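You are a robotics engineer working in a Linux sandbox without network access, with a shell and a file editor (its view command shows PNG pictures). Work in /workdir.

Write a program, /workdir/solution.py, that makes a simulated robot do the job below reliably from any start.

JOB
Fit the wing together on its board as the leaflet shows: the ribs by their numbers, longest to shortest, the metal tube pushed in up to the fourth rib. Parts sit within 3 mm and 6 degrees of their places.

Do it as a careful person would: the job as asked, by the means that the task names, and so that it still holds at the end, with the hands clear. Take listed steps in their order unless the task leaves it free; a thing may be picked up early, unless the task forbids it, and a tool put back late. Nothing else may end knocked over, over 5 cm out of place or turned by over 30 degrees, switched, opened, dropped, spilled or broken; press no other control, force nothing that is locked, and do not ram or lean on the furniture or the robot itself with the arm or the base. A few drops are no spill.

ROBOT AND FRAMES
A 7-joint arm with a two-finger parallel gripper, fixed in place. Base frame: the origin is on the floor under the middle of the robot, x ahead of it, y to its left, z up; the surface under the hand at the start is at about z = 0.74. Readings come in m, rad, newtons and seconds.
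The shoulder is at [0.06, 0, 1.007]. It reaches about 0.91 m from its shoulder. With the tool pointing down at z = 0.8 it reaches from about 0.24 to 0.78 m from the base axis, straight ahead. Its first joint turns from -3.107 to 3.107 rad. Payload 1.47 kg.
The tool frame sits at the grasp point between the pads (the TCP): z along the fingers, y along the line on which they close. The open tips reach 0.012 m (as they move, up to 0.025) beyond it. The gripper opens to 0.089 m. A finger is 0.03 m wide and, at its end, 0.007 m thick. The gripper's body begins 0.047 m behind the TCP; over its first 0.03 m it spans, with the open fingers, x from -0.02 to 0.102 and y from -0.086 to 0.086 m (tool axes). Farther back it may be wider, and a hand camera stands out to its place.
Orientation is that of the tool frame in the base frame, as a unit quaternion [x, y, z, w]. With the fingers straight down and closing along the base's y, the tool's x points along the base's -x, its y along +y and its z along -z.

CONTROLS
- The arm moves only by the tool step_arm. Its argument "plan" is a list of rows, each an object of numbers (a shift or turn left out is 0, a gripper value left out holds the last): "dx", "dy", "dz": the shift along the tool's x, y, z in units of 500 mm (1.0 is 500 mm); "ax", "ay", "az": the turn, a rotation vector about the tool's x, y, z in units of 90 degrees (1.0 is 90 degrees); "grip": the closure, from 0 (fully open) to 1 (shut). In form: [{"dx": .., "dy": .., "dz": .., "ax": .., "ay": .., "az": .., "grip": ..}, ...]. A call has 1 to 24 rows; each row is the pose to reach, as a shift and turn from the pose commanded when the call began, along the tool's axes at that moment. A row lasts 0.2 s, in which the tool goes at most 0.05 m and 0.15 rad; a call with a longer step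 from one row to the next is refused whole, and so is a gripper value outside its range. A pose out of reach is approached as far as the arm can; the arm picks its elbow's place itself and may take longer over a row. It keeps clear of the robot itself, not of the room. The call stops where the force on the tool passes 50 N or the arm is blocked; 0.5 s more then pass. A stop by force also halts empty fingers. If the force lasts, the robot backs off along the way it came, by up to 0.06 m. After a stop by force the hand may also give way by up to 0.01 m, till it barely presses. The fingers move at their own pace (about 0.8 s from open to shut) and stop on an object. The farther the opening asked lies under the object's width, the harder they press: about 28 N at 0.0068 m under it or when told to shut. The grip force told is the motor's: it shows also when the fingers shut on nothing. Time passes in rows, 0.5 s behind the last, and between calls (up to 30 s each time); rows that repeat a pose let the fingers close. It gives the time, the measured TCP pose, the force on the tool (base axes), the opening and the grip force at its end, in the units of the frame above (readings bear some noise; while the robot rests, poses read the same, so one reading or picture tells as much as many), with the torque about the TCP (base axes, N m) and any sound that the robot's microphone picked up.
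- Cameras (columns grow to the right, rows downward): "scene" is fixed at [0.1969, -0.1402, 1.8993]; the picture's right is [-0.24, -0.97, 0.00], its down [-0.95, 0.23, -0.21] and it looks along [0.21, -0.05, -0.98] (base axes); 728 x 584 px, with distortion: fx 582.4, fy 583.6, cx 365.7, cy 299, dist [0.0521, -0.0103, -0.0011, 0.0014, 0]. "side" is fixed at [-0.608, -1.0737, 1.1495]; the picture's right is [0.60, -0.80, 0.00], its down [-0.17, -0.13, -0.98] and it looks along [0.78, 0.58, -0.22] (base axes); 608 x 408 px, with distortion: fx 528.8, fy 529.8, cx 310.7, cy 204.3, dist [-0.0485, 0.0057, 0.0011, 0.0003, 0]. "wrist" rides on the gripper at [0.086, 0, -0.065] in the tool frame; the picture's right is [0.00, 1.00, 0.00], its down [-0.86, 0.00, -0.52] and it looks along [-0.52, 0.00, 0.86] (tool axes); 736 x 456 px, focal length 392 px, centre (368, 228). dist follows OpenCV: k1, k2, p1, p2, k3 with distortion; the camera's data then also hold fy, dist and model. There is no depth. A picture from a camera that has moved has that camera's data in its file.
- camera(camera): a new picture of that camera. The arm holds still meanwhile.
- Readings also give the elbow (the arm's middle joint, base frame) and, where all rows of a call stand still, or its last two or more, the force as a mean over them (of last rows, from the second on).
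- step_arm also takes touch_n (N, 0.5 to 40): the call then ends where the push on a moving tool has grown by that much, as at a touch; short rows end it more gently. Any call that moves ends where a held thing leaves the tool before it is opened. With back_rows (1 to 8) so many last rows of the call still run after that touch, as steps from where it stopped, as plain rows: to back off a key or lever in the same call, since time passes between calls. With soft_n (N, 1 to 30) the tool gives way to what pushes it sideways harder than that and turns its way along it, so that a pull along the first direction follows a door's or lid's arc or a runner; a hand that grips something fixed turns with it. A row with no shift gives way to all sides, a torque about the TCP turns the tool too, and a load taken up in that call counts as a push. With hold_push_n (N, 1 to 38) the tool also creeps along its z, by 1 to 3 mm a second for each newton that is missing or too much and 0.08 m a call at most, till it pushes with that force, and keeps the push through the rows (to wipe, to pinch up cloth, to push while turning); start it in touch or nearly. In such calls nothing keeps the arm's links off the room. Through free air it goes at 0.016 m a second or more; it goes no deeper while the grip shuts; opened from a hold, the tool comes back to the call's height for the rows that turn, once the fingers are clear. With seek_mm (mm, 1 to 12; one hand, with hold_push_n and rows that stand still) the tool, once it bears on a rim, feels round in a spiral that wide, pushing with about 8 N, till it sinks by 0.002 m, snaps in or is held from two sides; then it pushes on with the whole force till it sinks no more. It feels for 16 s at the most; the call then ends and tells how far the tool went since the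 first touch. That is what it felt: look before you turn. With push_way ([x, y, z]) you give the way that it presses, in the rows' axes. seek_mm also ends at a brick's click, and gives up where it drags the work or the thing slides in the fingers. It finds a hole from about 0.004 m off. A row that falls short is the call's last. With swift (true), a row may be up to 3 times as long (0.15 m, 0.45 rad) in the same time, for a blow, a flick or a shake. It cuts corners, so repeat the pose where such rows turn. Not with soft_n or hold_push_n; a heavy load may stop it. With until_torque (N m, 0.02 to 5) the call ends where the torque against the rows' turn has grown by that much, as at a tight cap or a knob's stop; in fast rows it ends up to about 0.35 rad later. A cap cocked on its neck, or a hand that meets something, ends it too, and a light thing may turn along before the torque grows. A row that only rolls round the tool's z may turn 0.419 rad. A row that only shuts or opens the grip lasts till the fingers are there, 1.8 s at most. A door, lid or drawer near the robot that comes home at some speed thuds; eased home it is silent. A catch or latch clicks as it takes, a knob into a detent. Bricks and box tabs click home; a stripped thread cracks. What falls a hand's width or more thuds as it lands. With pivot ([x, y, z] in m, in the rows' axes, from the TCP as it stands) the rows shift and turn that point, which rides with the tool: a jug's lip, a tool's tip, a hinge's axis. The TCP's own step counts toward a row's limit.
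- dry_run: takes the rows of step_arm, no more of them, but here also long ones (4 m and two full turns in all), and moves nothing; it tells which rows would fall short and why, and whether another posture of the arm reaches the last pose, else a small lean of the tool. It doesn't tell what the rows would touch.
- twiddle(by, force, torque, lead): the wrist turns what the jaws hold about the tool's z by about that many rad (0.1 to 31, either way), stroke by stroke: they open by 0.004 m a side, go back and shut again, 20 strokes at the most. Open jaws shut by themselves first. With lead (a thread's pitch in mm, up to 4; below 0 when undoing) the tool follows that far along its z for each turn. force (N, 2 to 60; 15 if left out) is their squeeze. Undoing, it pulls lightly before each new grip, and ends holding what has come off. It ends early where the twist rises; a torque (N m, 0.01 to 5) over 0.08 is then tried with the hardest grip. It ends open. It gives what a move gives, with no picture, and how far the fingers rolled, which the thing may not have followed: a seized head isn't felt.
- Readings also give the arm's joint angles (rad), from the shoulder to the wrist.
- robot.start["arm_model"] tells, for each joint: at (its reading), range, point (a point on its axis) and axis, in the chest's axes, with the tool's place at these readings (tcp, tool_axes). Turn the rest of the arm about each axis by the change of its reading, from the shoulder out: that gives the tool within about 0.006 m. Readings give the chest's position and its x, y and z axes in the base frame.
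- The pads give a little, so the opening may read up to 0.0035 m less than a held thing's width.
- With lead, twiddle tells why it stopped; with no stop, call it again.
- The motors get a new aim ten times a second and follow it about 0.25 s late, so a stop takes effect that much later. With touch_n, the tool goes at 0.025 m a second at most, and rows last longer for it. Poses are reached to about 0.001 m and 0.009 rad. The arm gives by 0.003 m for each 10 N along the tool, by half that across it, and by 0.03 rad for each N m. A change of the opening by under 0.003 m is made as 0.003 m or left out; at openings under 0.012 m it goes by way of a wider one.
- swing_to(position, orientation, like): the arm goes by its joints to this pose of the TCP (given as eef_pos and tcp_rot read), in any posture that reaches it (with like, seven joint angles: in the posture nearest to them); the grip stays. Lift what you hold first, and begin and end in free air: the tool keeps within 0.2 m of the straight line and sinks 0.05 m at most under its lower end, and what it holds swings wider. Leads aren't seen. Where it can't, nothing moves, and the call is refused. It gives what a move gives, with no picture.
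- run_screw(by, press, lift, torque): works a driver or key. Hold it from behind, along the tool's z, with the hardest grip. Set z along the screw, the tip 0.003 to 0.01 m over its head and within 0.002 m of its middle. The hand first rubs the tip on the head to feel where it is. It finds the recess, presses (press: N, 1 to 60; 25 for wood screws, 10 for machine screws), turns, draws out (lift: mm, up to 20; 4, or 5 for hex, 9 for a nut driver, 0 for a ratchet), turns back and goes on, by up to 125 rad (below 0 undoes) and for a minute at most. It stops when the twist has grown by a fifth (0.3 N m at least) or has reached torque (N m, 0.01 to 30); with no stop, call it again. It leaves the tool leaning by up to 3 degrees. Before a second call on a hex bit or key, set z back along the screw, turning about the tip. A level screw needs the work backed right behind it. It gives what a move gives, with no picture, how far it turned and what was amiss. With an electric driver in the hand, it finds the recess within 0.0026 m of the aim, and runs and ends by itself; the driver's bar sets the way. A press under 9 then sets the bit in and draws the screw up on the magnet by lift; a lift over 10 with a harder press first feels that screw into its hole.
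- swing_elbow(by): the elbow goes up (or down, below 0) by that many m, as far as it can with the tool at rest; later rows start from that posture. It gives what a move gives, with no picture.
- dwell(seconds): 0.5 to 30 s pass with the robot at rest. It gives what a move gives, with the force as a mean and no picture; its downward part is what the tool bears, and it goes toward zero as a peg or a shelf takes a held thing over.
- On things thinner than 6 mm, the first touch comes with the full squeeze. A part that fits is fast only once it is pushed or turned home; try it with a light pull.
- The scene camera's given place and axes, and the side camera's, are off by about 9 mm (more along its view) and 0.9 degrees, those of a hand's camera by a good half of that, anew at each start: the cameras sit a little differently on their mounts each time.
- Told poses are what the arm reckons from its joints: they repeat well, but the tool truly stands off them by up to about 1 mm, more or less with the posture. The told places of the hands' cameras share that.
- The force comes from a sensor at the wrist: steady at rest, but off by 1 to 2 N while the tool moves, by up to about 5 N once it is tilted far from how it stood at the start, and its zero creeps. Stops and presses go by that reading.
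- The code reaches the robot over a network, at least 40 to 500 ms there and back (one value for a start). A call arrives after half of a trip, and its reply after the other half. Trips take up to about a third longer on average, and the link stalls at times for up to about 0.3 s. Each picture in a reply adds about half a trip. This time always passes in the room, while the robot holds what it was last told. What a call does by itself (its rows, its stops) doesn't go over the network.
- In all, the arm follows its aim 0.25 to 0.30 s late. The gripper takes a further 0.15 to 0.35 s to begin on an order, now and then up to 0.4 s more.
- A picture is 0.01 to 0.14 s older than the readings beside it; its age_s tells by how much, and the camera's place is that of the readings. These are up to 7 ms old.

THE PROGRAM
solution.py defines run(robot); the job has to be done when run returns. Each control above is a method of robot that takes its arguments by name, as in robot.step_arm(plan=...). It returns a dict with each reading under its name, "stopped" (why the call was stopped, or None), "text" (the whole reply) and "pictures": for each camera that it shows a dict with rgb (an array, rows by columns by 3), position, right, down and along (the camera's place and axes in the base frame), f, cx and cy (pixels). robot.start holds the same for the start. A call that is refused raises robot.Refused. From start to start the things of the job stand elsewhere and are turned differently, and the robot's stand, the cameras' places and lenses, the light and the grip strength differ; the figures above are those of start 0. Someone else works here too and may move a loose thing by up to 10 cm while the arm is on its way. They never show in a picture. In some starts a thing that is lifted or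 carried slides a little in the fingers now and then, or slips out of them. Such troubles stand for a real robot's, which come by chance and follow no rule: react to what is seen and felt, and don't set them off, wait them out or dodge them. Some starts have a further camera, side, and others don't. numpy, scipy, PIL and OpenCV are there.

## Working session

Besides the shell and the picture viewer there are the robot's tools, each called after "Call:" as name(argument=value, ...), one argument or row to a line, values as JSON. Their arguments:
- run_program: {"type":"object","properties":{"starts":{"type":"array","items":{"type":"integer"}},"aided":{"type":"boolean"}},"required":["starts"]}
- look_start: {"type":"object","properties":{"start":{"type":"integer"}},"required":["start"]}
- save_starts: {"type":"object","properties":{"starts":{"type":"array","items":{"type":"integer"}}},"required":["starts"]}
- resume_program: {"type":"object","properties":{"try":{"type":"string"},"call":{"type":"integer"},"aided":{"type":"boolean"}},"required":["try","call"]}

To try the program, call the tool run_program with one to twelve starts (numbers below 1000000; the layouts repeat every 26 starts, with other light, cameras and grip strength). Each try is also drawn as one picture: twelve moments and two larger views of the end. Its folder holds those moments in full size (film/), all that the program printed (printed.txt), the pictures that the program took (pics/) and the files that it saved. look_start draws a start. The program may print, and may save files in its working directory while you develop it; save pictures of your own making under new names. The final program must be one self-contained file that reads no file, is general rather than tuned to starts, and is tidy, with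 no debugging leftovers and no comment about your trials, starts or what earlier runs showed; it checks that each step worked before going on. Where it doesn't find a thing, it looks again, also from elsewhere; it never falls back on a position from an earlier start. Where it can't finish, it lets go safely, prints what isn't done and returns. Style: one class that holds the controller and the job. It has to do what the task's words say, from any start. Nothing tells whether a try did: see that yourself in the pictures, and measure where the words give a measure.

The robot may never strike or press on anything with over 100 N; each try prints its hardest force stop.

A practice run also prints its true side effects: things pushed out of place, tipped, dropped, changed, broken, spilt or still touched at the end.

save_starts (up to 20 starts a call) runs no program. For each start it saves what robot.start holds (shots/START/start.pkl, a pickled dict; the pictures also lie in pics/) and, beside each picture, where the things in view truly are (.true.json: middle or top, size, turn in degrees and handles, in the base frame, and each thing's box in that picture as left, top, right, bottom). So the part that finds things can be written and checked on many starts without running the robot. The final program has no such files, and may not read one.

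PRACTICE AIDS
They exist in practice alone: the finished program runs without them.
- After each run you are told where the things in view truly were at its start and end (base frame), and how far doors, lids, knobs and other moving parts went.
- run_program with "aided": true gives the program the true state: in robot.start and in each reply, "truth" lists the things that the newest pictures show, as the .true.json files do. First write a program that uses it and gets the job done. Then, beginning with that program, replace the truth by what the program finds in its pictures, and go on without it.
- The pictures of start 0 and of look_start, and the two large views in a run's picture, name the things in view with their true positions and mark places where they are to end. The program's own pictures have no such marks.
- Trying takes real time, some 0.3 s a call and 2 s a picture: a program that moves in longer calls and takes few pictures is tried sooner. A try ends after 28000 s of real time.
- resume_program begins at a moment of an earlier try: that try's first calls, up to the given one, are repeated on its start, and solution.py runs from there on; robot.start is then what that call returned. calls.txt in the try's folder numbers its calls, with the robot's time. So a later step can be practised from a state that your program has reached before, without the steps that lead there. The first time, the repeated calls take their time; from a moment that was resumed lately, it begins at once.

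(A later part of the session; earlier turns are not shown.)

Call:
run_program(
  starts=[156,157,158,159,160,161,162,163,164,165,166,167],
)

```text
start 156: the program ran to its end; ended at 879 s after 605 calls; force stops 0; side effects: none; picture: runs/049_start156/film.png
truly, at the start (base frame, m): main spar middle [0.426, -0.401, 0.759], turned 3.0 degrees; rear spar middle [0.482, -0.715, 0.746], turned -17.0 degrees; leading edge middle [0.43, -0.496, 0.759], turned 3.0 degrees; trailing edge middle [0.432, -0.536, 0.756], turned 3.0 degrees; carbon spar middle [0.428, -0.464, 0.756], turned 3.0 degrees; joiner tube middle [0.435, -0.577, 0.756], turned 3.0 degrees; plywood rib middle [0.458, 0.239, 0.757], turned -96.0 degrees; plywood rib middle [0.45, 0.162, 0.757], turned -96.0 degrees; plywood rib middle [0.463, 0.291, 0.756], turned -96.0 degrees; plywood rib middle [0.444, 0.11, 0.756], turned -96.0 degrees; plywood rib middle [0.455, 0.213, 0.756], turned -96.0 degrees; plywood rib middle [0.461, 0.265, 0.755], turned -96.0 degrees; plywood rib middle [0.447, 0.136, 0.755], turned -96.0 degrees; plywood rib middle [0.453, 0.187, 0.754], turned -96.0 degrees; wing tip block middle [0.308, 0.217, 0.748], turned 139.0 degrees; building board middle [0.425, -0.15, 0.753], turned -90.0 degrees
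truly, at the end (base frame, m): main spar middle [0.465, -0.147, 0.767], turned -90.0 degrees; rear spar middle [0.398, -0.147, 0.766], turned -87.0 degrees; leading edge middle [0.508, -0.145, 0.767], turned -92.0 degrees; trailing edge middle [0.355, -0.144, 0.764], turned -84.0 degrees; carbon spar middle [0.485, -0.145, 0.777], turned -90.0 degrees; joiner tube middle [0.438, -0.037, 0.772], turned -90.0 degrees; plywood rib middle [0.43, 0.008, 0.773], turned -90.0 degrees; plywood rib middle [0.431, -0.036, 0.773], turned -90.0 degrees; plywood rib middle [0.432, -0.08, 0.772], turned -90.0 degrees; plywood rib middle [0.434, -0.124, 0.772], turned -90.0 degrees; plywood rib middle [0.435, -0.167, 0.772], turned -90.0 degrees; plywood rib middle [0.437, -0.211, 0.771], turned -90.0 degrees; plywood rib middle [0.438, -0.255, 0.771], turned -90.0 degrees; plywood rib middle [0.44, -0.299, 0.77], turned -90.0 degrees; wing tip block middle [0.439, -0.317, 0.768], turned -90.0 degrees; building board middle [0.425, -0.15, 0.753], turned -90.0 degrees
tip block: the fingers did not get round it
The wing is assembled.

start 157: the program ran to its end; ended at 1198 s after 736 calls; force stops 0; side effects: none; picture: runs/049_start157/film.png
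truly, at the start (base frame, m): main spar middle [0.515, -0.296, 0.759], turned 1.0 degrees; rear spar middle [0.526, -0.335, 0.758], turned -5.0 degrees; leading edge middle [0.519, -0.397, 0.759], turned -5.0 degrees; trailing edge middle [0.516, -0.437, 0.756], turned -5.0 degrees; carbon spar middle [0.522, -0.365, 0.756], turned -5.0 degrees; joiner tube middle [0.512, -0.478, 0.756], turned -5.0 degrees; plywood rib middle [0.505, 0.432, 0.757], turned -97.0 degrees; plywood rib middle [0.496, 0.355, 0.757], turned -97.0 degrees; plywood rib middle [0.511, 0.484, 0.756], turned -97.0 degrees; plywood rib middle [0.489, 0.303, 0.756], turned -97.0 degrees; plywood rib middle [0.502, 0.407, 0.756], turned -97.0 degrees; plywood rib middle [0.508, 0.458, 0.755], turned -97.0 degrees; plywood rib middle [0.492, 0.329, 0.755], turned -97.0 degrees; plywood rib middle [0.499, 0.381, 0.754], turned -97.0 degrees; wing tip block middle [0.336, 0.447, 0.748], turned -15.0 degrees; building board middle [0.425, 0.0, 0.753], turned -90.0 degrees
truly, at the end (base frame, m): main spar middle [0.465, 0.003, 0.767], turned -90.0 degrees; rear spar middle [0.397, 0.003, 0.766], turned -87.0 degrees; leading edge middle [0.508, 0.004, 0.767], turned -92.0 degrees; trailing edge middle [0.355, 0.005, 0.764], turned -84.0 degrees; carbon spar middle [0.484, 0.005, 0.777], turned -90.0 degrees; joiner tube middle [0.438, 0.113, 0.772], turned -90.0 degrees; plywood rib middle [0.43, 0.158, 0.773], turned -90.0 degrees; plywood rib middle [0.431, 0.114, 0.773], turned -90.0 degrees; plywood rib middle [0.432, 0.07, 0.772], turned -90.0 degrees; plywood rib middle [0.433, 0.026, 0.772], turned -90.0 degrees; plywood rib middle [0.434, -0.018, 0.772], turned -90.0 degrees; plywood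 rib middle [0.436, -0.062, 0.771], turned -90.0 degrees; plywood rib middle [0.437, -0.105, 0.771], turned -90.0 degrees; plywood rib middle [0.438, -0.149, 0.77], turned -90.0 degrees; wing tip block middle [0.439, -0.167, 0.768], turned -90.0 degrees; building board middle [0.425, 0.0, 0.753], turned -90.0 degrees
rib 2: it slipped out of the fingers
rib 5: it slipped out of the fingers
rib 5: it had fallen over and is laid down again
The wing is assembled.

start 158: the program ran to its end; ended at 872 s after 572 calls; force stops 0; side effects: none; picture: runs/049_start158/film.png
truly, at the start (base frame, m): main spar middle [0.63, 0.248, 0.759], turned 46.0 degrees; rear spar middle [0.653, 0.225, 0.758], turned 46.0 degrees; leading edge middle [0.701, 0.009, 0.747], turned -136.0 degrees; trailing edge middle [0.726, 0.153, 0.756], turned 46.0 degrees; carbon spar middle [0.675, 0.203, 0.756], turned 46.0 degrees; joiner tube middle [0.756, 0.125, 0.756], turned 46.0 degrees; plywood rib middle [0.058, 0.679, 0.757], turned -27.0 degrees; plywood rib middle [0.127, 0.643, 0.757], turned -27.0 degrees; plywood rib middle [0.011, 0.702, 0.756], turned -27.0 degrees; plywood rib middle [0.174, 0.62, 0.756], turned -27.0 degrees; plywood rib middle [0.081, 0.667, 0.756], turned -27.0 degrees; plywood rib middle [0.034, 0.69, 0.755], turned -27.0 degrees; plywood rib middle [0.15, 0.632, 0.755], turned -27.0 degrees; plywood rib middle [0.104, 0.655, 0.754], turned -27.0 degrees; wing tip block middle [0.039, 0.52, 0.748], turned -117.0 degrees; rib rack middle [0.092, 0.661, 0.745], turned -27.0 degrees
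truly, at the end (base frame, m): main spar middle [0.397, 0.402, 0.767], turned -45.0 degrees; rear spar middle [0.349, 0.354, 0.766], turned -42.0 degrees; leading edge middle [0.426, 0.434, 0.767], turned -47.0 degrees; trailing edge middle [0.318, 0.324, 0.764], turned -39.0 degrees; carbon spar middle [0.41, 0.417, 0.777], turned -45.0 degrees; joiner tube middle [0.3, 0.461, 0.772], turned -45.0 degrees; plywood rib middle [0.262, 0.487, 0.773], turned -45.0 degrees; plywood rib middle [0.294, 0.456, 0.773], turned -45.0 degrees; plywood rib middle [0.326, 0.426, 0.772], turned -45.0 degrees; plywood rib middle [0.359, 0.396, 0.772], turned -45.0 degrees; plywood rib middle [0.39, 0.366, 0.772], turned -45.0 degrees; plywood rib middle [0.422, 0.336, 0.771], turned -45.0 degrees; plywood rib middle [0.454, 0.306, 0.771], turned -45.0 degrees; plywood rib middle [0.487, 0.275, 0.77], turned -45.0 degrees; wing tip block middle [0.499, 0.264, 0.768], turned -45.0 degrees; building board middle [0.371, 0.371, 0.753], turned -45.0 degrees
The wing is assembled.

start 159: the program ran to its end; ended at 1087 s after 773 calls; force stops 0; side effects: none; picture: runs/049_start159/film.png
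truly, at the start (base frame, m): main spar middle [0.596, 0.234, 0.759], turned 50.0 degrees; rear spar middle [0.774, -0.032, 0.746], turned -148.0 degrees; leading edge middle [0.669, 0.172, 0.759], turned 50.0 degrees; trailing edge middle [0.7, 0.147, 0.756], turned 50.0 degrees; carbon spar middle [0.644, 0.193, 0.756], turned 50.0 degrees; joiner tube middle [0.731, 0.121, 0.756], turned 50.0 degrees; plywood rib middle [0.152, 0.721, 0.757], turned -68.0 degrees; plywood rib middle [0.181, 0.649, 0.757], turned -68.0 degrees; plywood rib middle [0.133, 0.77, 0.756], turned -68.0 degrees; plywood rib middle [0.2, 0.601, 0.756], turned -68.0 degrees; plywood rib middle [0.162, 0.697, 0.756], turned -68.0 degrees; plywood rib middle [0.143, 0.745, 0.755], turned -68.0 degrees; plywood rib middle [0.191, 0.625, 0.755], turned -68.0 degrees; plywood rib middle [0.171, 0.673, 0.754], turned -68.0 degrees; wing tip block middle [0.09, 0.497, 0.748], turned 163.0 degrees; building board middle [0.371, 0.371, 0.753], turned -45.0 degrees
truly, at the end (base frame, m): main spar middle [0.397, 0.402, 0.767], turned -45.0 degrees; rear spar middle [0.349, 0.354, 0.766], turned -42.0 degrees; leading edge middle [0.426, 0.434, 0.767], turned -47.0 degrees; trailing edge middle [0.318, 0.325, 0.764], turned -39.0 degrees; carbon spar middle [0.41, 0.417, 0.777], turned -45.0 degrees; joiner tube middle [0.3, 0.461, 0.772], turned -45.0 degrees; plywood rib middle [0.263, 0.487, 0.773], turned -45.0 degrees; plywood rib middle [0.295, 0.457, 0.773], turned -45.0 degrees; plywood rib middle [0.327, 0.426, 0.772], turned -45.0 degrees; plywood rib middle [0.359, 0.396, 0.772], turned -45.0 degrees; plywood rib middle [0.391, 0.366, 0.772], turned -45.0 degrees; plywood rib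 middle [0.423, 0.336, 0.771], turned -45.0 degrees; plywood rib middle [0.455, 0.306, 0.771], turned -45.0 degrees; plywood rib middle [0.487, 0.276, 0.77], turned -45.0 degrees; wing tip block middle [0.499, 0.263, 0.768], turned -45.0 degrees; building board middle [0.371, 0.371, 0.753], turned -45.0 degrees
rib 2: it slipped out of the fingers
rib 3: it does not sit in its place
rib 8: it slipped out of the fingers
The wing is assembled.

start 160: the program ran to its end; ended at 846 s after 600 calls; force stops 0; side effects: none; picture: runs/049_start160/film.png
truly, at the start (base frame, m): main spar middle [0.661, 0.213, 0.759], turned 48.0 degrees; rear spar middle [0.685, 0.192, 0.758], turned 48.0 degrees; leading edge middle [0.731, 0.149, 0.759], turned 48.0 degrees; trailing edge middle [0.761, 0.123, 0.756], turned 48.0 degrees; carbon spar middle [0.707, 0.17, 0.756], turned 48.0 degrees; joiner tube middle [0.792, 0.096, 0.756], turned 48.0 degrees; plywood rib middle [0.17, 0.645, 0.757], turned -28.0 degrees; plywood rib middle [0.239, 0.608, 0.757], turned -28.0 degrees; plywood rib middle [0.124, 0.67, 0.756], turned -28.0 degrees; plywood rib middle [0.285, 0.584, 0.756], turned -28.0 degrees; plywood rib middle [0.193, 0.633, 0.756], turned -28.0 degrees; plywood rib middle [0.147, 0.658, 0.755], turned -28.0 degrees; plywood rib middle [0.262, 0.596, 0.755], turned -28.0 degrees; plywood rib middle [0.216, 0.621, 0.754], turned -28.0 degrees; wing tip block middle [0.02, 0.763, 0.748], turned 153.0 degrees; building board middle [0.407, 0.336, 0.753], turned -45.0 degrees
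truly, at the end (base frame, m): main spar middle [0.432, 0.367, 0.767], turned -45.0 degrees; rear spar middle [0.384, 0.319, 0.766], turned -42.0 degrees; leading edge middle [0.462, 0.398, 0.767], turned -47.0 degrees; trailing edge middle [0.353, 0.29, 0.764], turned -39.0 degrees; carbon spar middle [0.445, 0.382, 0.777], turned -45.0 degrees; joiner tube middle [0.336, 0.426, 0.772], turned -45.0 degrees; plywood rib middle [0.298, 0.451, 0.773], turned -45.0 degrees; plywood rib middle [0.33, 0.421, 0.773], turned -45.0 degrees; plywood rib middle [0.362, 0.391, 0.772], turned -45.0 degrees; plywood rib middle [0.394, 0.361, 0.772], turned -45.0 degrees; plywood rib middle [0.426, 0.331, 0.772], turned -45.0 degrees; plywood rib middle [0.458, 0.301, 0.771], turned -45.0 degrees; plywood rib middle [0.49, 0.27, 0.771], turned -45.0 degrees; plywood rib middle [0.522, 0.24, 0.77], turned -45.0 degrees; wing tip block middle [0.535, 0.228, 0.768], turned -45.0 degrees; building board middle [0.407, 0.336, 0.753], turned -45.0 degrees
The wing is assembled.

start 161: the program ran to its end; ended at 857 s after 588 calls; force stops 0; side effects: none; picture: runs/049_start161/film.png
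truly, at the start (base frame, m): main spar middle [0.686, 0.154, 0.759], turned 48.0 degrees; rear spar middle [0.759, 0.173, 0.758], turned 48.0 degrees; leading edge middle [0.756, 0.09, 0.759], turned 48.0 degrees; trailing edge middle [0.786, 0.063, 0.756], turned 48.0 degrees; carbon spar middle [0.732, 0.111, 0.756], turned 48.0 degrees; joiner tube middle [0.816, 0.036, 0.756], turned 48.0 degrees; plywood rib middle [0.224, 0.66, 0.757], turned -63.0 degrees; plywood rib middle [0.259, 0.59, 0.757], turned -63.0 degrees; plywood rib middle [0.2, 0.707, 0.756], turned -63.0 degrees; plywood rib middle [0.282, 0.544, 0.756], turned -63.0 degrees; plywood rib middle [0.235, 0.637, 0.756], turned -63.0 degrees; plywood rib middle [0.212, 0.683, 0.755], turned -63.0 degrees; plywood rib middle [0.27, 0.567, 0.755], turned -63.0 degrees; plywood rib middle [0.247, 0.614, 0.754], turned -63.0 degrees; wing tip block middle [0.199, 0.39, 0.748], turned -136.0 degrees; building board middle [0.477, 0.336, 0.753], turned -45.0 degrees
truly, at the end (base frame, m): main spar middle [0.503, 0.367, 0.767], turned -45.0 degrees; rear spar middle [0.455, 0.319, 0.766], turned -42.0 degrees; leading edge middle [0.533, 0.398, 0.767], turned -47.0 degrees; trailing edge middle [0.424, 0.289, 0.764], turned -39.0 degrees; carbon spar middle [0.516, 0.382, 0.777], turned -45.0 degrees; joiner tube middle [0.406, 0.425, 0.772], turned -45.0 degrees; plywood rib middle [0.369, 0.451, 0.773], turned -45.0 degrees; plywood rib middle [0.401, 0.421, 0.773], turned -45.0 degrees; plywood rib middle [0.433, 0.391, 0.772], turned -45.0 degrees; plywood rib middle [0.465, 0.361, 0.772], turned -45.0 degrees; plywood rib middle [0.497, 0.331, 0.772], turned -45.0 degrees; plywood rib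 middle [0.529, 0.301, 0.771], turned -45.0 degrees; plywood rib middle [0.561, 0.271, 0.771], turned -45.0 degrees; plywood rib middle [0.593, 0.24, 0.77], turned -45.0 degrees; wing tip block middle [0.605, 0.228, 0.768], turned -45.0 degrees; building board middle [0.477, 0.336, 0.753], turned -45.0 degrees
The wing is assembled.

start 162: the program ran to its end; ended at 833 s after 575 calls; force stops 0; side effects: none; picture: runs/049_start162/film.png
truly, at the start (base frame, m): main spar middle [0.5, -0.25, 0.759], turned -2.0 degrees; rear spar middle [0.499, -0.282, 0.758], turned -2.0 degrees; leading edge middle [0.495, -0.345, 0.759], turned -2.0 degrees; trailing edge middle [0.494, -0.385, 0.756], turned -2.0 degrees; carbon spar middle [0.497, -0.313, 0.756], turned -2.0 degrees; joiner tube middle [0.493, -0.426, 0.756], turned -2.0 degrees; plywood rib middle [0.445, 0.392, 0.757], turned -111.0 degrees; plywood rib middle [0.417, 0.319, 0.757], turned -111.0 degrees; plywood rib middle [0.463, 0.441, 0.756], turned -111.0 degrees; plywood rib middle [0.398, 0.271, 0.756], turned -111.0 degrees; plywood rib middle [0.435, 0.368, 0.756], turned -111.0 degrees; plywood rib middle [0.454, 0.416, 0.755], turned -111.0 degrees; plywood rib middle [0.408, 0.295, 0.755], turned -111.0 degrees; plywood rib middle [0.426, 0.343, 0.754], turned -111.0 degrees; wing tip block middle [0.489, 0.568, 0.748], turned 84.0 degrees; rib rack middle [0.431, 0.356, 0.745], turned -111.0 degrees
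truly, at the end (base frame, m): main spar middle [0.465, 0.003, 0.767], turned -90.0 degrees; rear spar middle [0.397, 0.003, 0.766], turned -87.0 degrees; leading edge middle [0.508, 0.005, 0.767], turned -92.0 degrees; trailing edge middle [0.354, 0.005, 0.764], turned -85.0 degrees; carbon spar middle [0.485, 0.005, 0.777], turned -90.0 degrees; joiner tube middle [0.437, 0.113, 0.772], turned -90.0 degrees; plywood rib middle [0.429, 0.158, 0.773], turned -90.0 degrees; plywood rib middle [0.431, 0.114, 0.773], turned -90.0 degrees; plywood rib middle [0.432, 0.07, 0.772], turned -90.0 degrees; plywood rib middle [0.434, 0.026, 0.772], turned -90.0 degrees; plywood rib middle [0.435, -0.018, 0.772], turned -90.0 degrees; plywood rib middle [0.436, -0.062, 0.771], turned -90.0 degrees; plywood rib middle [0.438, -0.106, 0.771], turned -90.0 degrees; plywood rib middle [0.439, -0.15, 0.77], turned -90.0 degrees; wing tip block middle [0.44, -0.167, 0.768], turned -90.0 degrees; building board middle [0.425, 0.0, 0.753], turned -90.0 degrees
The wing is assembled.

start 163: the program ran to its end; ended at 2408 s after 1633 calls; force stops 0; side effects: none; picture: runs/049_start163/film.png
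truly, at the start (base frame, m): main spar middle [0.641, 0.243, 0.747], turned 43.0 degrees; rear spar middle [0.597, 0.113, 0.758], turned 47.0 degrees; leading edge middle [0.643, 0.07, 0.759], turned 47.0 degrees; trailing edge middle [0.672, 0.043, 0.756], turned 47.0 degrees; carbon spar middle [0.619, 0.092, 0.756], turned 47.0 degrees; joiner tube middle [0.702, 0.015, 0.756], turned 47.0 degrees; plywood rib middle [0.106, 0.657, 0.757], turned -39.0 degrees; plywood rib middle [0.166, 0.608, 0.757], turned -39.0 degrees; plywood rib middle [0.066, 0.69, 0.756], turned -39.0 degrees; plywood rib middle [0.207, 0.575, 0.756], turned -39.0 degrees; plywood rib middle [0.126, 0.64, 0.756], turned -39.0 degrees; plywood rib middle [0.086, 0.673, 0.755], turned -39.0 degrees; plywood rib middle [0.187, 0.591, 0.755], turned -39.0 degrees; plywood rib middle [0.146, 0.624, 0.754], turned -39.0 degrees; wing tip block middle [-0.073, 0.636, 0.748], turned 42.0 degrees; building board middle [0.336, 0.336, 0.753], turned -45.0 degrees
truly, at the end (base frame, m): main spar middle [0.362, 0.367, 0.767], turned -45.0 degrees; rear spar middle [0.314, 0.319, 0.766], turned -42.0 degrees; leading edge middle [0.391, 0.398, 0.767], turned -47.0 degrees; trailing edge middle [0.283, 0.289, 0.764], turned -39.0 degrees; carbon spar middle [0.376, 0.381, 0.777], turned -45.0 degrees; joiner tube middle [0.265, 0.425, 0.772], turned -45.0 degrees; plywood rib middle [0.227, 0.452, 0.773], turned -45.0 degrees; plywood rib middle [0.259, 0.421, 0.773], turned -45.0 degrees; plywood rib middle [0.291, 0.391, 0.772], turned -45.0 degrees; plywood rib middle [0.324, 0.361, 0.772], turned -45.0 degrees; plywood rib middle [0.355, 0.331, 0.772], turned -45.0 degrees; plywood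 rib middle [0.387, 0.3, 0.771], turned -45.0 degrees; plywood rib middle [0.42, 0.27, 0.771], turned -45.0 degrees; plywood rib middle [0.452, 0.24, 0.77], turned -45.0 degrees; wing tip block middle [0.464, 0.228, 0.768], turned -45.0 degrees; rib rack middle [0.137, 0.631, 0.745], turned -39.0 degrees
tube: it did not go home
tube: it is nowhere to be seen
tube: it is nowhere to be seen
tube: it is nowhere to be seen
tube: it is nowhere to be seen
tube: it is nowhere to be seen
tube: it is nowhere to be seen
tube: it is nowhere to be seen
tube: it is nowhere to be seen
tube: it is nowhere to be seen
tube: it is nowhere to be seen
tube: it is nowhere to be seen
tube: it is nowhere to be seen
tube: it is nowhere to be seen
Stopped: the tube could not be fitted.
Not done: tube

start 164: the program ran to its end; ended at 825 s after 584 calls; force stops 0; side effects: none; picture: runs/049_start164/film.png
truly, at the start (base frame, m): main spar middle [0.604, 0.241, 0.755], turned -132.0 degrees; rear spar middle [0.725, -0.025, 0.746], turned 50.0 degrees; leading edge middle [0.658, 0.128, 0.759], turned 44.0 degrees; trailing edge middle [0.686, 0.1, 0.756], turned 44.0 degrees; carbon spar middle [0.636, 0.151, 0.756], turned 44.0 degrees; joiner tube middle [0.715, 0.071, 0.756], turned 44.0 degrees; plywood rib middle [0.108, 0.712, 0.757], turned -70.0 degrees; plywood rib middle [0.135, 0.639, 0.757], turned -70.0 degrees; plywood rib middle [0.09, 0.761, 0.756], turned -70.0 degrees; plywood rib middle [0.153, 0.59, 0.756], turned -70.0 degrees; plywood rib middle [0.117, 0.688, 0.756], turned -70.0 degrees; plywood rib middle [0.099, 0.737, 0.755], turned -70.0 degrees; plywood rib middle [0.144, 0.615, 0.755], turned -70.0 degrees; plywood rib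 middle [0.126, 0.663, 0.754], turned -70.0 degrees; wing tip block middle [0.014, 0.537, 0.748], turned -169.0 degrees; strip rest middle [0.652, 0.134, 0.748], turned -46.0 degrees
truly, at the end (base frame, m): main spar middle [0.362, 0.367, 0.767], turned -45.0 degrees; rear spar middle [0.314, 0.319, 0.766], turned -42.0 degrees; leading edge middle [0.39, 0.398, 0.767], turned -47.0 degrees; trailing edge middle [0.282, 0.29, 0.764], turned -39.0 degrees; carbon spar middle [0.375, 0.381, 0.777], turned -45.0 degrees; joiner tube middle [0.265, 0.425, 0.772], turned -45.0 degrees; plywood rib middle [0.227, 0.451, 0.773], turned -45.0 degrees; plywood rib middle [0.259, 0.421, 0.773], turned -45.0 degrees; plywood rib middle [0.291, 0.391, 0.772], turned -45.0 degrees; plywood rib middle [0.324, 0.361, 0.772], turned -45.0 degrees; plywood rib middle [0.355, 0.331, 0.772], turned -45.0 degrees; plywood rib middle [0.387, 0.3, 0.771], turned -45.0 degrees; plywood rib middle [0.419, 0.27, 0.771], turned -45.0 degrees; plywood rib middle [0.452, 0.24, 0.77], turned -45.0 degrees; wing tip block middle [0.464, 0.228, 0.768], turned -45.0 degrees; building board middle [0.336, 0.336, 0.753], turned -45.0 degrees
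The wing is assembled.

start 165: the program ran to its end; ended at 1027 s after 625 calls; force stops 0; side effects: none; picture: runs/049_start165/film.png
truly, at the start (base frame, m): main spar middle [0.545, 0.237, 0.759], turned 46.0 degrees; rear spar middle [0.568, 0.214, 0.758], turned 46.0 degrees; leading edge middle [0.612, 0.17, 0.759], turned 46.0 degrees; trailing edge middle [0.641, 0.142, 0.756], turned 46.0 degrees; carbon spar middle [0.589, 0.192, 0.756], turned 46.0 degrees; joiner tube middle [0.67, 0.114, 0.756], turned 46.0 degrees; plywood rib middle [0.06, 0.722, 0.757], turned -55.0 degrees; plywood rib middle [0.105, 0.658, 0.757], turned -55.0 degrees; plywood rib middle [0.03, 0.765, 0.756], turned -55.0 degrees; plywood rib middle [0.135, 0.616, 0.756], turned -55.0 degrees; plywood rib middle [0.075, 0.701, 0.756], turned -55.0 degrees; plywood rib middle [0.045, 0.743, 0.755], turned -55.0 degrees; plywood rib middle [0.12, 0.637, 0.755], turned -55.0 degrees; plywood rib middle [0.09, 0.68, 0.754], turned -55.0 degrees; wing tip block middle [0.038, 0.538, 0.748], turned -123.0 degrees; building board middle [0.336, 0.407, 0.753], turned -45.0 degrees
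truly, at the end (base frame, m): main spar middle [0.362, 0.438, 0.767], turned -45.0 degrees; rear spar middle [0.314, 0.39, 0.766], turned -42.0 degrees; leading edge middle [0.391, 0.469, 0.767], turned -47.0 degrees; trailing edge middle [0.282, 0.36, 0.764], turned -39.0 degrees; carbon spar middle [0.375, 0.453, 0.777], turned -45.0 degrees; joiner tube middle [0.265, 0.496, 0.772], turned -45.0 degrees; plywood rib middle [0.227, 0.522, 0.773], turned -45.0 degrees; plywood rib middle [0.259, 0.492, 0.773], turned -45.0 degrees; plywood rib middle [0.292, 0.462, 0.772], turned -45.0 degrees; plywood rib middle [0.324, 0.432, 0.772], turned -45.0 degrees; plywood rib middle [0.356, 0.402, 0.772], turned -45.0 degrees; plywood rib middle [0.388, 0.372, 0.771], turned -45.0 degrees; plywood rib middle [0.42, 0.342, 0.771], turned -45.0 degrees; plywood rib middle [0.452, 0.311, 0.77], turned -45.0 degrees; wing tip block middle [0.464, 0.299, 0.768], turned -45.0 degrees; building board middle [0.336, 0.407, 0.753], turned -45.0 degrees
tip block: it slipped out of the fingers
The wing is assembled.

start 166: the program ran to its end; ended at 928 s after 583 calls; force stops 0; side effects: none; picture: runs/049_start166/film.png
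truly, at the start (base frame, m): main spar middle [0.437, -0.406, 0.759], turned 0.0 degrees; rear spar middle [0.437, -0.438, 0.758], turned 0.0 degrees; leading edge middle [0.49, -0.66, 0.747], turned 167.0 degrees; trailing edge middle [0.436, -0.541, 0.756], turned 0.0 degrees; carbon spar middle [0.436, -0.469, 0.756], turned 0.0 degrees; joiner tube middle [0.435, -0.582, 0.756], turned 0.0 degrees; plywood rib middle [0.409, 0.288, 0.757], turned -87.0 degrees; plywood rib middle [0.413, 0.21, 0.757], turned -87.0 degrees; plywood rib middle [0.406, 0.34, 0.756], turned -87.0 degrees; plywood rib middle [0.416, 0.158, 0.756], turned -87.0 degrees; plywood rib middle [0.41, 0.262, 0.756], turned -87.0 degrees; plywood rib middle [0.407, 0.314, 0.755], turned -87.0 degrees; plywood rib middle [0.414, 0.184, 0.755], turned -87.0 degrees; plywood rib middle [0.411, 0.236, 0.754], turned -87.0 degrees; wing tip block middle [0.541, 0.339, 0.748], turned -13.0 degrees; rib rack middle [0.411, 0.249, 0.745], turned -87.0 degrees
truly, at the end (base frame, m): main spar middle [0.465, -0.147, 0.767], turned -90.0 degrees; rear spar middle [0.397, -0.147, 0.766], turned -87.0 degrees; leading edge middle [0.508, -0.146, 0.767], turned -92.0 degrees; trailing edge middle [0.354, -0.145, 0.764], turned -84.0 degrees; carbon spar middle [0.485, -0.146, 0.777], turned -90.0 degrees; joiner tube middle [0.438, -0.037, 0.772], turned -90.0 degrees; plywood rib middle [0.43, 0.008, 0.773], turned -90.0 degrees; plywood rib middle [0.431, -0.036, 0.773], turned -90.0 degrees; plywood rib middle [0.432, -0.08, 0.772], turned -90.0 degrees; plywood rib middle [0.434, -0.124, 0.772], turned -90.0 degrees; plywood rib middle [0.435, -0.168, 0.772], turned -90.0 degrees; plywood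 rib middle [0.436, -0.212, 0.771], turned -90.0 degrees; plywood rib middle [0.438, -0.256, 0.771], turned -90.0 degrees; plywood rib middle [0.439, -0.3, 0.77], turned -90.0 degrees; wing tip block middle [0.439, -0.317, 0.768], turned -91.0 degrees; building board middle [0.425, -0.15, 0.753], turned -90.0 degrees
The wing is assembled.

start 167: the program ran to its end; ended at 1420 s after 903 calls; force stops 0; side effects: none; picture: runs/049_start167/film.png
truly, at the start (base frame, m): main spar middle [0.421, -0.297, 0.759], turned -1.0 degrees; rear spar middle [0.421, -0.329, 0.758], turned -1.0 degrees; leading edge middle [0.419, -0.392, 0.759], turned -1.0 degrees; trailing edge middle [0.418, -0.432, 0.756], turned -1.0 degrees; carbon spar middle [0.419, -0.36, 0.756], turned -1.0 degrees; joiner tube middle [0.418, -0.473, 0.756], turned -1.0 degrees; plywood rib middle [0.487, 0.345, 0.757], turned -97.0 degrees; plywood rib middle [0.477, 0.267, 0.757], turned -97.0 degrees; plywood rib middle [0.494, 0.396, 0.756], turned -97.0 degrees; plywood rib middle [0.471, 0.216, 0.756], turned -97.0 degrees; plywood rib middle [0.484, 0.319, 0.756], turned -97.0 degrees; plywood rib middle [0.491, 0.371, 0.755], turned -97.0 degrees; plywood rib middle [0.474, 0.242, 0.755], turned -97.0 degrees; plywood rib middle [0.481, 0.293, 0.754], turned -97.0 degrees; wing tip block middle [0.343, 0.327, 0.748], turned -8.0 degrees; strip rest middle [0.419, -0.384, 0.748], turned -91.0 degrees
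truly, at the end (base frame, m): main spar middle [0.465, -0.047, 0.767], turned -90.0 degrees; rear spar middle [0.397, -0.047, 0.766], turned -87.0 degrees; leading edge middle [0.508, -0.045, 0.767], turned -92.0 degrees; trailing edge middle [0.354, -0.045, 0.764], turned -84.0 degrees; carbon spar middle [0.485, -0.046, 0.777], turned -90.0 degrees; joiner tube middle [0.438, 0.063, 0.772], turned -90.0 degrees; plywood rib middle [0.43, 0.108, 0.773], turned -90.0 degrees; plywood rib middle [0.432, 0.064, 0.773], turned -90.0 degrees; plywood rib middle [0.433, 0.02, 0.772], turned -90.0 degrees; plywood rib middle [0.434, -0.024, 0.772], turned -90.0 degrees; plywood rib middle [0.435, -0.068, 0.772], turned -90.0 degrees; plywood rib middle [0.437, -0.112, 0.771], turned -90.0 degrees; plywood rib middle [0.438, -0.156, 0.771], turned -90.0 degrees; plywood rib middle [0.439, -0.2, 0.77], turned -90.0 degrees; wing tip block middle [0.439, -0.217, 0.768], turned -90.0 degrees; building board middle [0.425, -0.05, 0.753], turned -90.0 degrees
rib 4: it slipped out of the fingers
rib 6: it slipped out of the fingers
rib 6: it had fallen over and is laid down again
rib 8: it slipped out of the fingers
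rib 8: it had fallen over and is laid down again
rib 8: it does not sit in its place
The wing is assembled.
```

```bash
cd /workdir && ls runs/049_start163/pics | grep png | sed -n '78,100p' | tr '\n' ' '; echo; grep camera runs/049_start163/calls.txt | sed -n '74,92p' | tr '\n' ';'; echo; awk '$2>770 && $2<900' runs/049_start163/calls.txt | awk '{printf "%s:%s:%s ", $1,$2,substr($4,1,2)}'; ls runs/049_start163/pics | head -3; cat runs/049_start163/pics/$(ls runs/049_start163/pics | grep json | sed -n 80p)
```

```text
1289_wrist.png 1294_wrist.png 1299_wrist.png 129_wrist.png 1304_wrist.png 1310_wrist.png 1315_wrist.png 1320_wrist.png 1325_wrist.png 1330_wrist.png 1335_wrist.png 1340_wrist.png 1345_wrist.png 1350_wrist.png 1355_wrist.png 135_wrist.png 1360_wrist.png 1367_wrist.png 1373_wrist.png 1378_wrist.png 1383_wrist.png 1388_wrist.png 1393_wrist.png 
467 659.2 s camera;472 667.2 s camera;477 673.5 s camera;482 680.7 s camera;509 740.2 s camera;524 770.8 s camera;539 801.4 s camera;556 833.7 s camera;561 840.0 s camera;566 846.3 s camera;571 855.2 s camera;576 860.7 s camera;581 866.7 s camera;586 875.8 s camera;591 882.2 s camera;596 890.1 s camera;601 898.5 s camera;606 905.5 s camera;611 911.5 s camera;
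523:770.7:dw 524:770.8:ca 525:774.1:st 526:775.9:sw 527:777.0:st 528:777.8:st 529:780.1:st 530:785.5:st 531:786.9:st 532:791.9:st 533:792.7:st 534:794.4:st 535:797.6:st 536:799.4:sw 537:800.2:st 538:801.3:dw 539:801.4:ca 540:804.7:st 541:806.5:sw 542:807.5:st 543:808.4:st 544:810.6:st 545:816.0:st 546:817.4:st 547:822.3:st 548:823.1:st 549:824.7:st 550:825.9:st 551:827.4:st 552:830.4:st 553:831.7:sw 554:832.5:st 555:833.6:dw 556:833.7:ca 557:836.4:st 558:838.0:sw 559:838.8:st 560:839.9:dw 561:840.0:ca 562:842.3:st 563:844.3:sw 564:845.1:st 565:846.2:dw 566:846.3:ca 567:851.5:st 568:853.1:sw 569:854.0:st 570:855.1:dw 571:855.2:ca 572:857.5:st 573:858.7:sw 574:859.5:st 575:860.6:dw 576:860.7:ca 577:863.6:st 578:864.6:sw 579:865.4:st 580:866.6:dw 581:866.7:ca 582:871.3:st 583:873.7:sw 584:874.5:st 585:875.7:dw 586:875.8:ca 587:878.2:st 588:880.1:sw 589:881.0:st 590:882.1:dw 591:882.2:ca 592:886.1:st 593:888.0:sw 594:888.9:st 595:890.0:dw 596:890.1:ca 597:894.9:st 598:896.4:sw 599:897.3:st 600:898.4:dw 601:898.5:ca 000_scene.json
000_scene.png
000_side.json
{"position": [0.821, 0.0096, 1.1648], "right": [0.0111, -0.9999, -0.0025], "down": [-0.9881, -0.0106, -0.1536], "along": [0.1536, 0.0042, -0.9882], "f": 392.3, "cx": 368.0, "cy": 228.0, "age_s": 0.126}
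```

```bash
cd /workdir; ls; cmp solution.py final_v12.py && echo same; wc -l solution.py src/*; grep -n "def " src/d_robot* | head -120
```

```text
base.py
build.sh
cal.py
cal_006_start11.npy
cal_006_start11.pkl
cal_007_start0.npy
cal_007_start0.pkl
carb2.pkl
carbon_pics.pkl
chk.py
crept.pkl
exp_thread.txt
final.py
final.sh
final_v11.py
final_v12.py
geo.py
lay.py
layouts.pkl
lg.py
lint.py
mkresume.py
o0.txt
o1.txt
off.py
off2.py
pics
rect.py
rib_pics.pkl
runs
seat.pkl
sheet.py
shots
solution.py
src
src_v1
src_v10
src_v11
src_v12
src_v2
src_v3
src_v4
src_v5
src_v6
src_v7
src_v8
src_v9
start0
sub.py
t1.py
t10.py
t11.py
t12.py
t13.py
t14.py
t15.py
t16.py
t17.py
t18.py
t19.py
t2.py
t20.py
t21.py
t22.py
t23.py
t24.py
t25.py
t26.py
t27.py
t28.py
t29.py
t3.py
t30.py
t31.py
t32.py
t33.py
t34.py
t35.py
t36.py
t37.py
t38.py
t39.py
t4.py
t40.py
t41.py
t42.py
t43.py
t44.py
t45.py
t46.py
t47.py
t48.py
t49.py
t5.py
t50.py
t51.py
t52.py
t53.py
t54.py
t55.py
t56.py
t57.py
t58.py
t59.py
t6.py
t60.py
t61.py
t62.py
t63.py
t64.py
t65.py
t66.py
t67.py
t7.py
t70.py
t71.py
t72.py
t73.py
t74.py
t75.py
t76.py
t8.py
t9.py
v
same
  1748 solution.py
   351 src/a_geometry.py
   260 src/b_vision.py
   373 src/c_find.py
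   786 src/d_robot.py
   104 src/x_dev.py
    21 src/y_exp.py
    96 src/y_phys.py
    59 src/y_survey.py
  3798 total
5:def require(condition, trouble):
13:    def __init__(self, robot):
35:    def measured(self):
41:    def opening(self):
44:    def follow(self, poses, opening=None, **options):
66:    def move(self, *targets, opening=None, stride=45.0, **options):
69:    def set_opening(self, opening):
72:    def swing(self, target):
86:    def unwind(self):
90:    def hazard(self, tool, load=()):
99:    def easiest(self, options):
103:    def upright_hand(self, place, height):
108:    def route(self, target, height, load=(), stride=45):
118:    def travel(self, target, opening=None):
134:    def view_of(self, picture):
150:    def photo(self):
156:    def look(self, tool, opening=FULL_OPENING):
160:    def look_down(self, point, distance):
166:    def look_across(self, part, place, farther=0):
176:    def board_marks(self, view, relation, reach):
180:    def spot_board(self):
199:    def find_board(self):
211:        def board_at(values):
225:    def board_in(self, view, least=25):
241:    def locate(self, part):
258:    def surfaces(self, place):
263:    def guess(self, postures, wide):
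283:    def survey(self, part, wide):
307:    def search(self, part, wide):
334:    def survey_rack(self, part, wide):
364:    def goal(self, part, spot):
368:    def plan_grip(self, part):
398:    def holding(self, width=None):
403:    def pick(self, part, astray=False):
428:    def drag(self, part, side):
438:    def lift(self, part, place, view):
458:    def stand_up(self, fallen, part):
473:        def tilt(degrees):
495:    def carry(self, part, place):
505:    def sight(self, part):
517:    def lower(self, tool, dip=0.0):
529:    def seat(self, part, feel):
547:    def turn_over(self, fallen):
560:    def let_go(self):
565:    def press(self, part, point):
577:    def slide_back(self, part):
600:    def square_up(self, part):
613:    def thread(self, part):
618:        def tool_at(back, side, up):
639:    def push_home(self, part, force):
655:    def shows_home(self, part, farther):
676:    def inspect(self, part):
680:    def expect(self, part, posture):
685:    def insert(self, part, found):
698:    def install(self, part):
726:    def free_hand(self):
732:    def persist(self, step, part):
749:    def complete(self, part):
753:    def review(self):
776:    def work(self):
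```

```bash
cd /workdir; ls runs/049_start163; cat runs/049_start163/printed.txt | tail -30; sed -n 495,575p runs/049_start163/calls.txt | cut -c1-200
```

```text
calls.txt
film
film.png
pics
printed.txt
solution.py
tube: it did not go home
tube: it is nowhere to be seen
tube: it is nowhere to be seen
tube: it is nowhere to be seen
tube: it is nowhere to be seen
tube: it is nowhere to be seen
tube: it is nowhere to be seen
tube: it is nowhere to be seen
tube: it is nowhere to be seen
tube: it is nowhere to be seen
tube: it is nowhere to be seen
tube: it is nowhere to be seen
tube: it is nowhere to be seen
tube: it is nowhere to be seen
Stopped: the tube could not be fitted.
Not done: tube
495 708.6 s step_arm
496 709.4 s step_arm
497 710.5 s step_arm
498 714.9 s step_arm
499 718.5 s step_arm
500 722.8 s step_arm
501 726.3 s step_arm
502 729.3 s step_arm
503 730.6 s step_arm
504 732.0 s step_arm
505 736.1 s step_arm
506 738.1 s swing_to
507 739.0 s step_arm
508 740.1 s dwell
509 740.2 s camera
510 743.5 s step_arm
511 745.4 s swing_to
512 746.5 s step_arm
513 747.4 s step_arm
514 749.6 s step_arm
515 755.0 s step_arm
516 756.4 s step_arm
517 761.3 s step_arm
518 762.1 s step_arm
519 763.8 s step_arm
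520 767.0 s step_arm
521 768.7 s swing_to
522 769.6 s step_arm
523 770.7 s dwell
524 770.8 s camera
525 774.1 s step_arm
526 775.9 s swing_to
527 777.0 s step_arm
528 777.8 s step_arm
529 780.1 s step_arm
530 785.5 s step_arm
531 786.9 s step_arm
532 791.9 s step_arm
533 792.7 s step_arm
534 794.4 s step_arm
535 797.6 s step_arm
536 799.4 s swing_to
537 800.2 s step_arm
538 801.3 s dwell
539 801.4 s camera
540 804.7 s step_arm
541 806.5 s swing_to
542 807.5 s step_arm
543 808.4 s step_arm
544 810.6 s step_arm
545 816.0 s step_arm
546 817.4 s step_arm
547 822.3 s step_arm
548 823.1 s step_arm
549 824.7 s step_arm
550 825.9 s step_arm
551 827.4 s step_arm
552 830.4 s step_arm
553 831.7 s swing_to
554 832.5 s step_arm
555 833.6 s dwell
556 833.7 s camera
557 836.4 s step_arm
558 838.0 s swing_to
559 838.8 s step_arm
560 839.9 s dwell
561 840.0 s camera
562 842.3 s step_arm
563 844.3 s swing_to
564 845.1 s step_arm
565 846.2 s dwell
566 846.3 s camera
567 851.5 s step_arm
568 853.1 s swing_to
569 854.0 s step_arm
570 855.1 s dwell
571 855.2 s camera
572 857.5 s step_arm
573 858.7 s swing_to
574 859.5 s step_arm
575 860.6 s dwell
```

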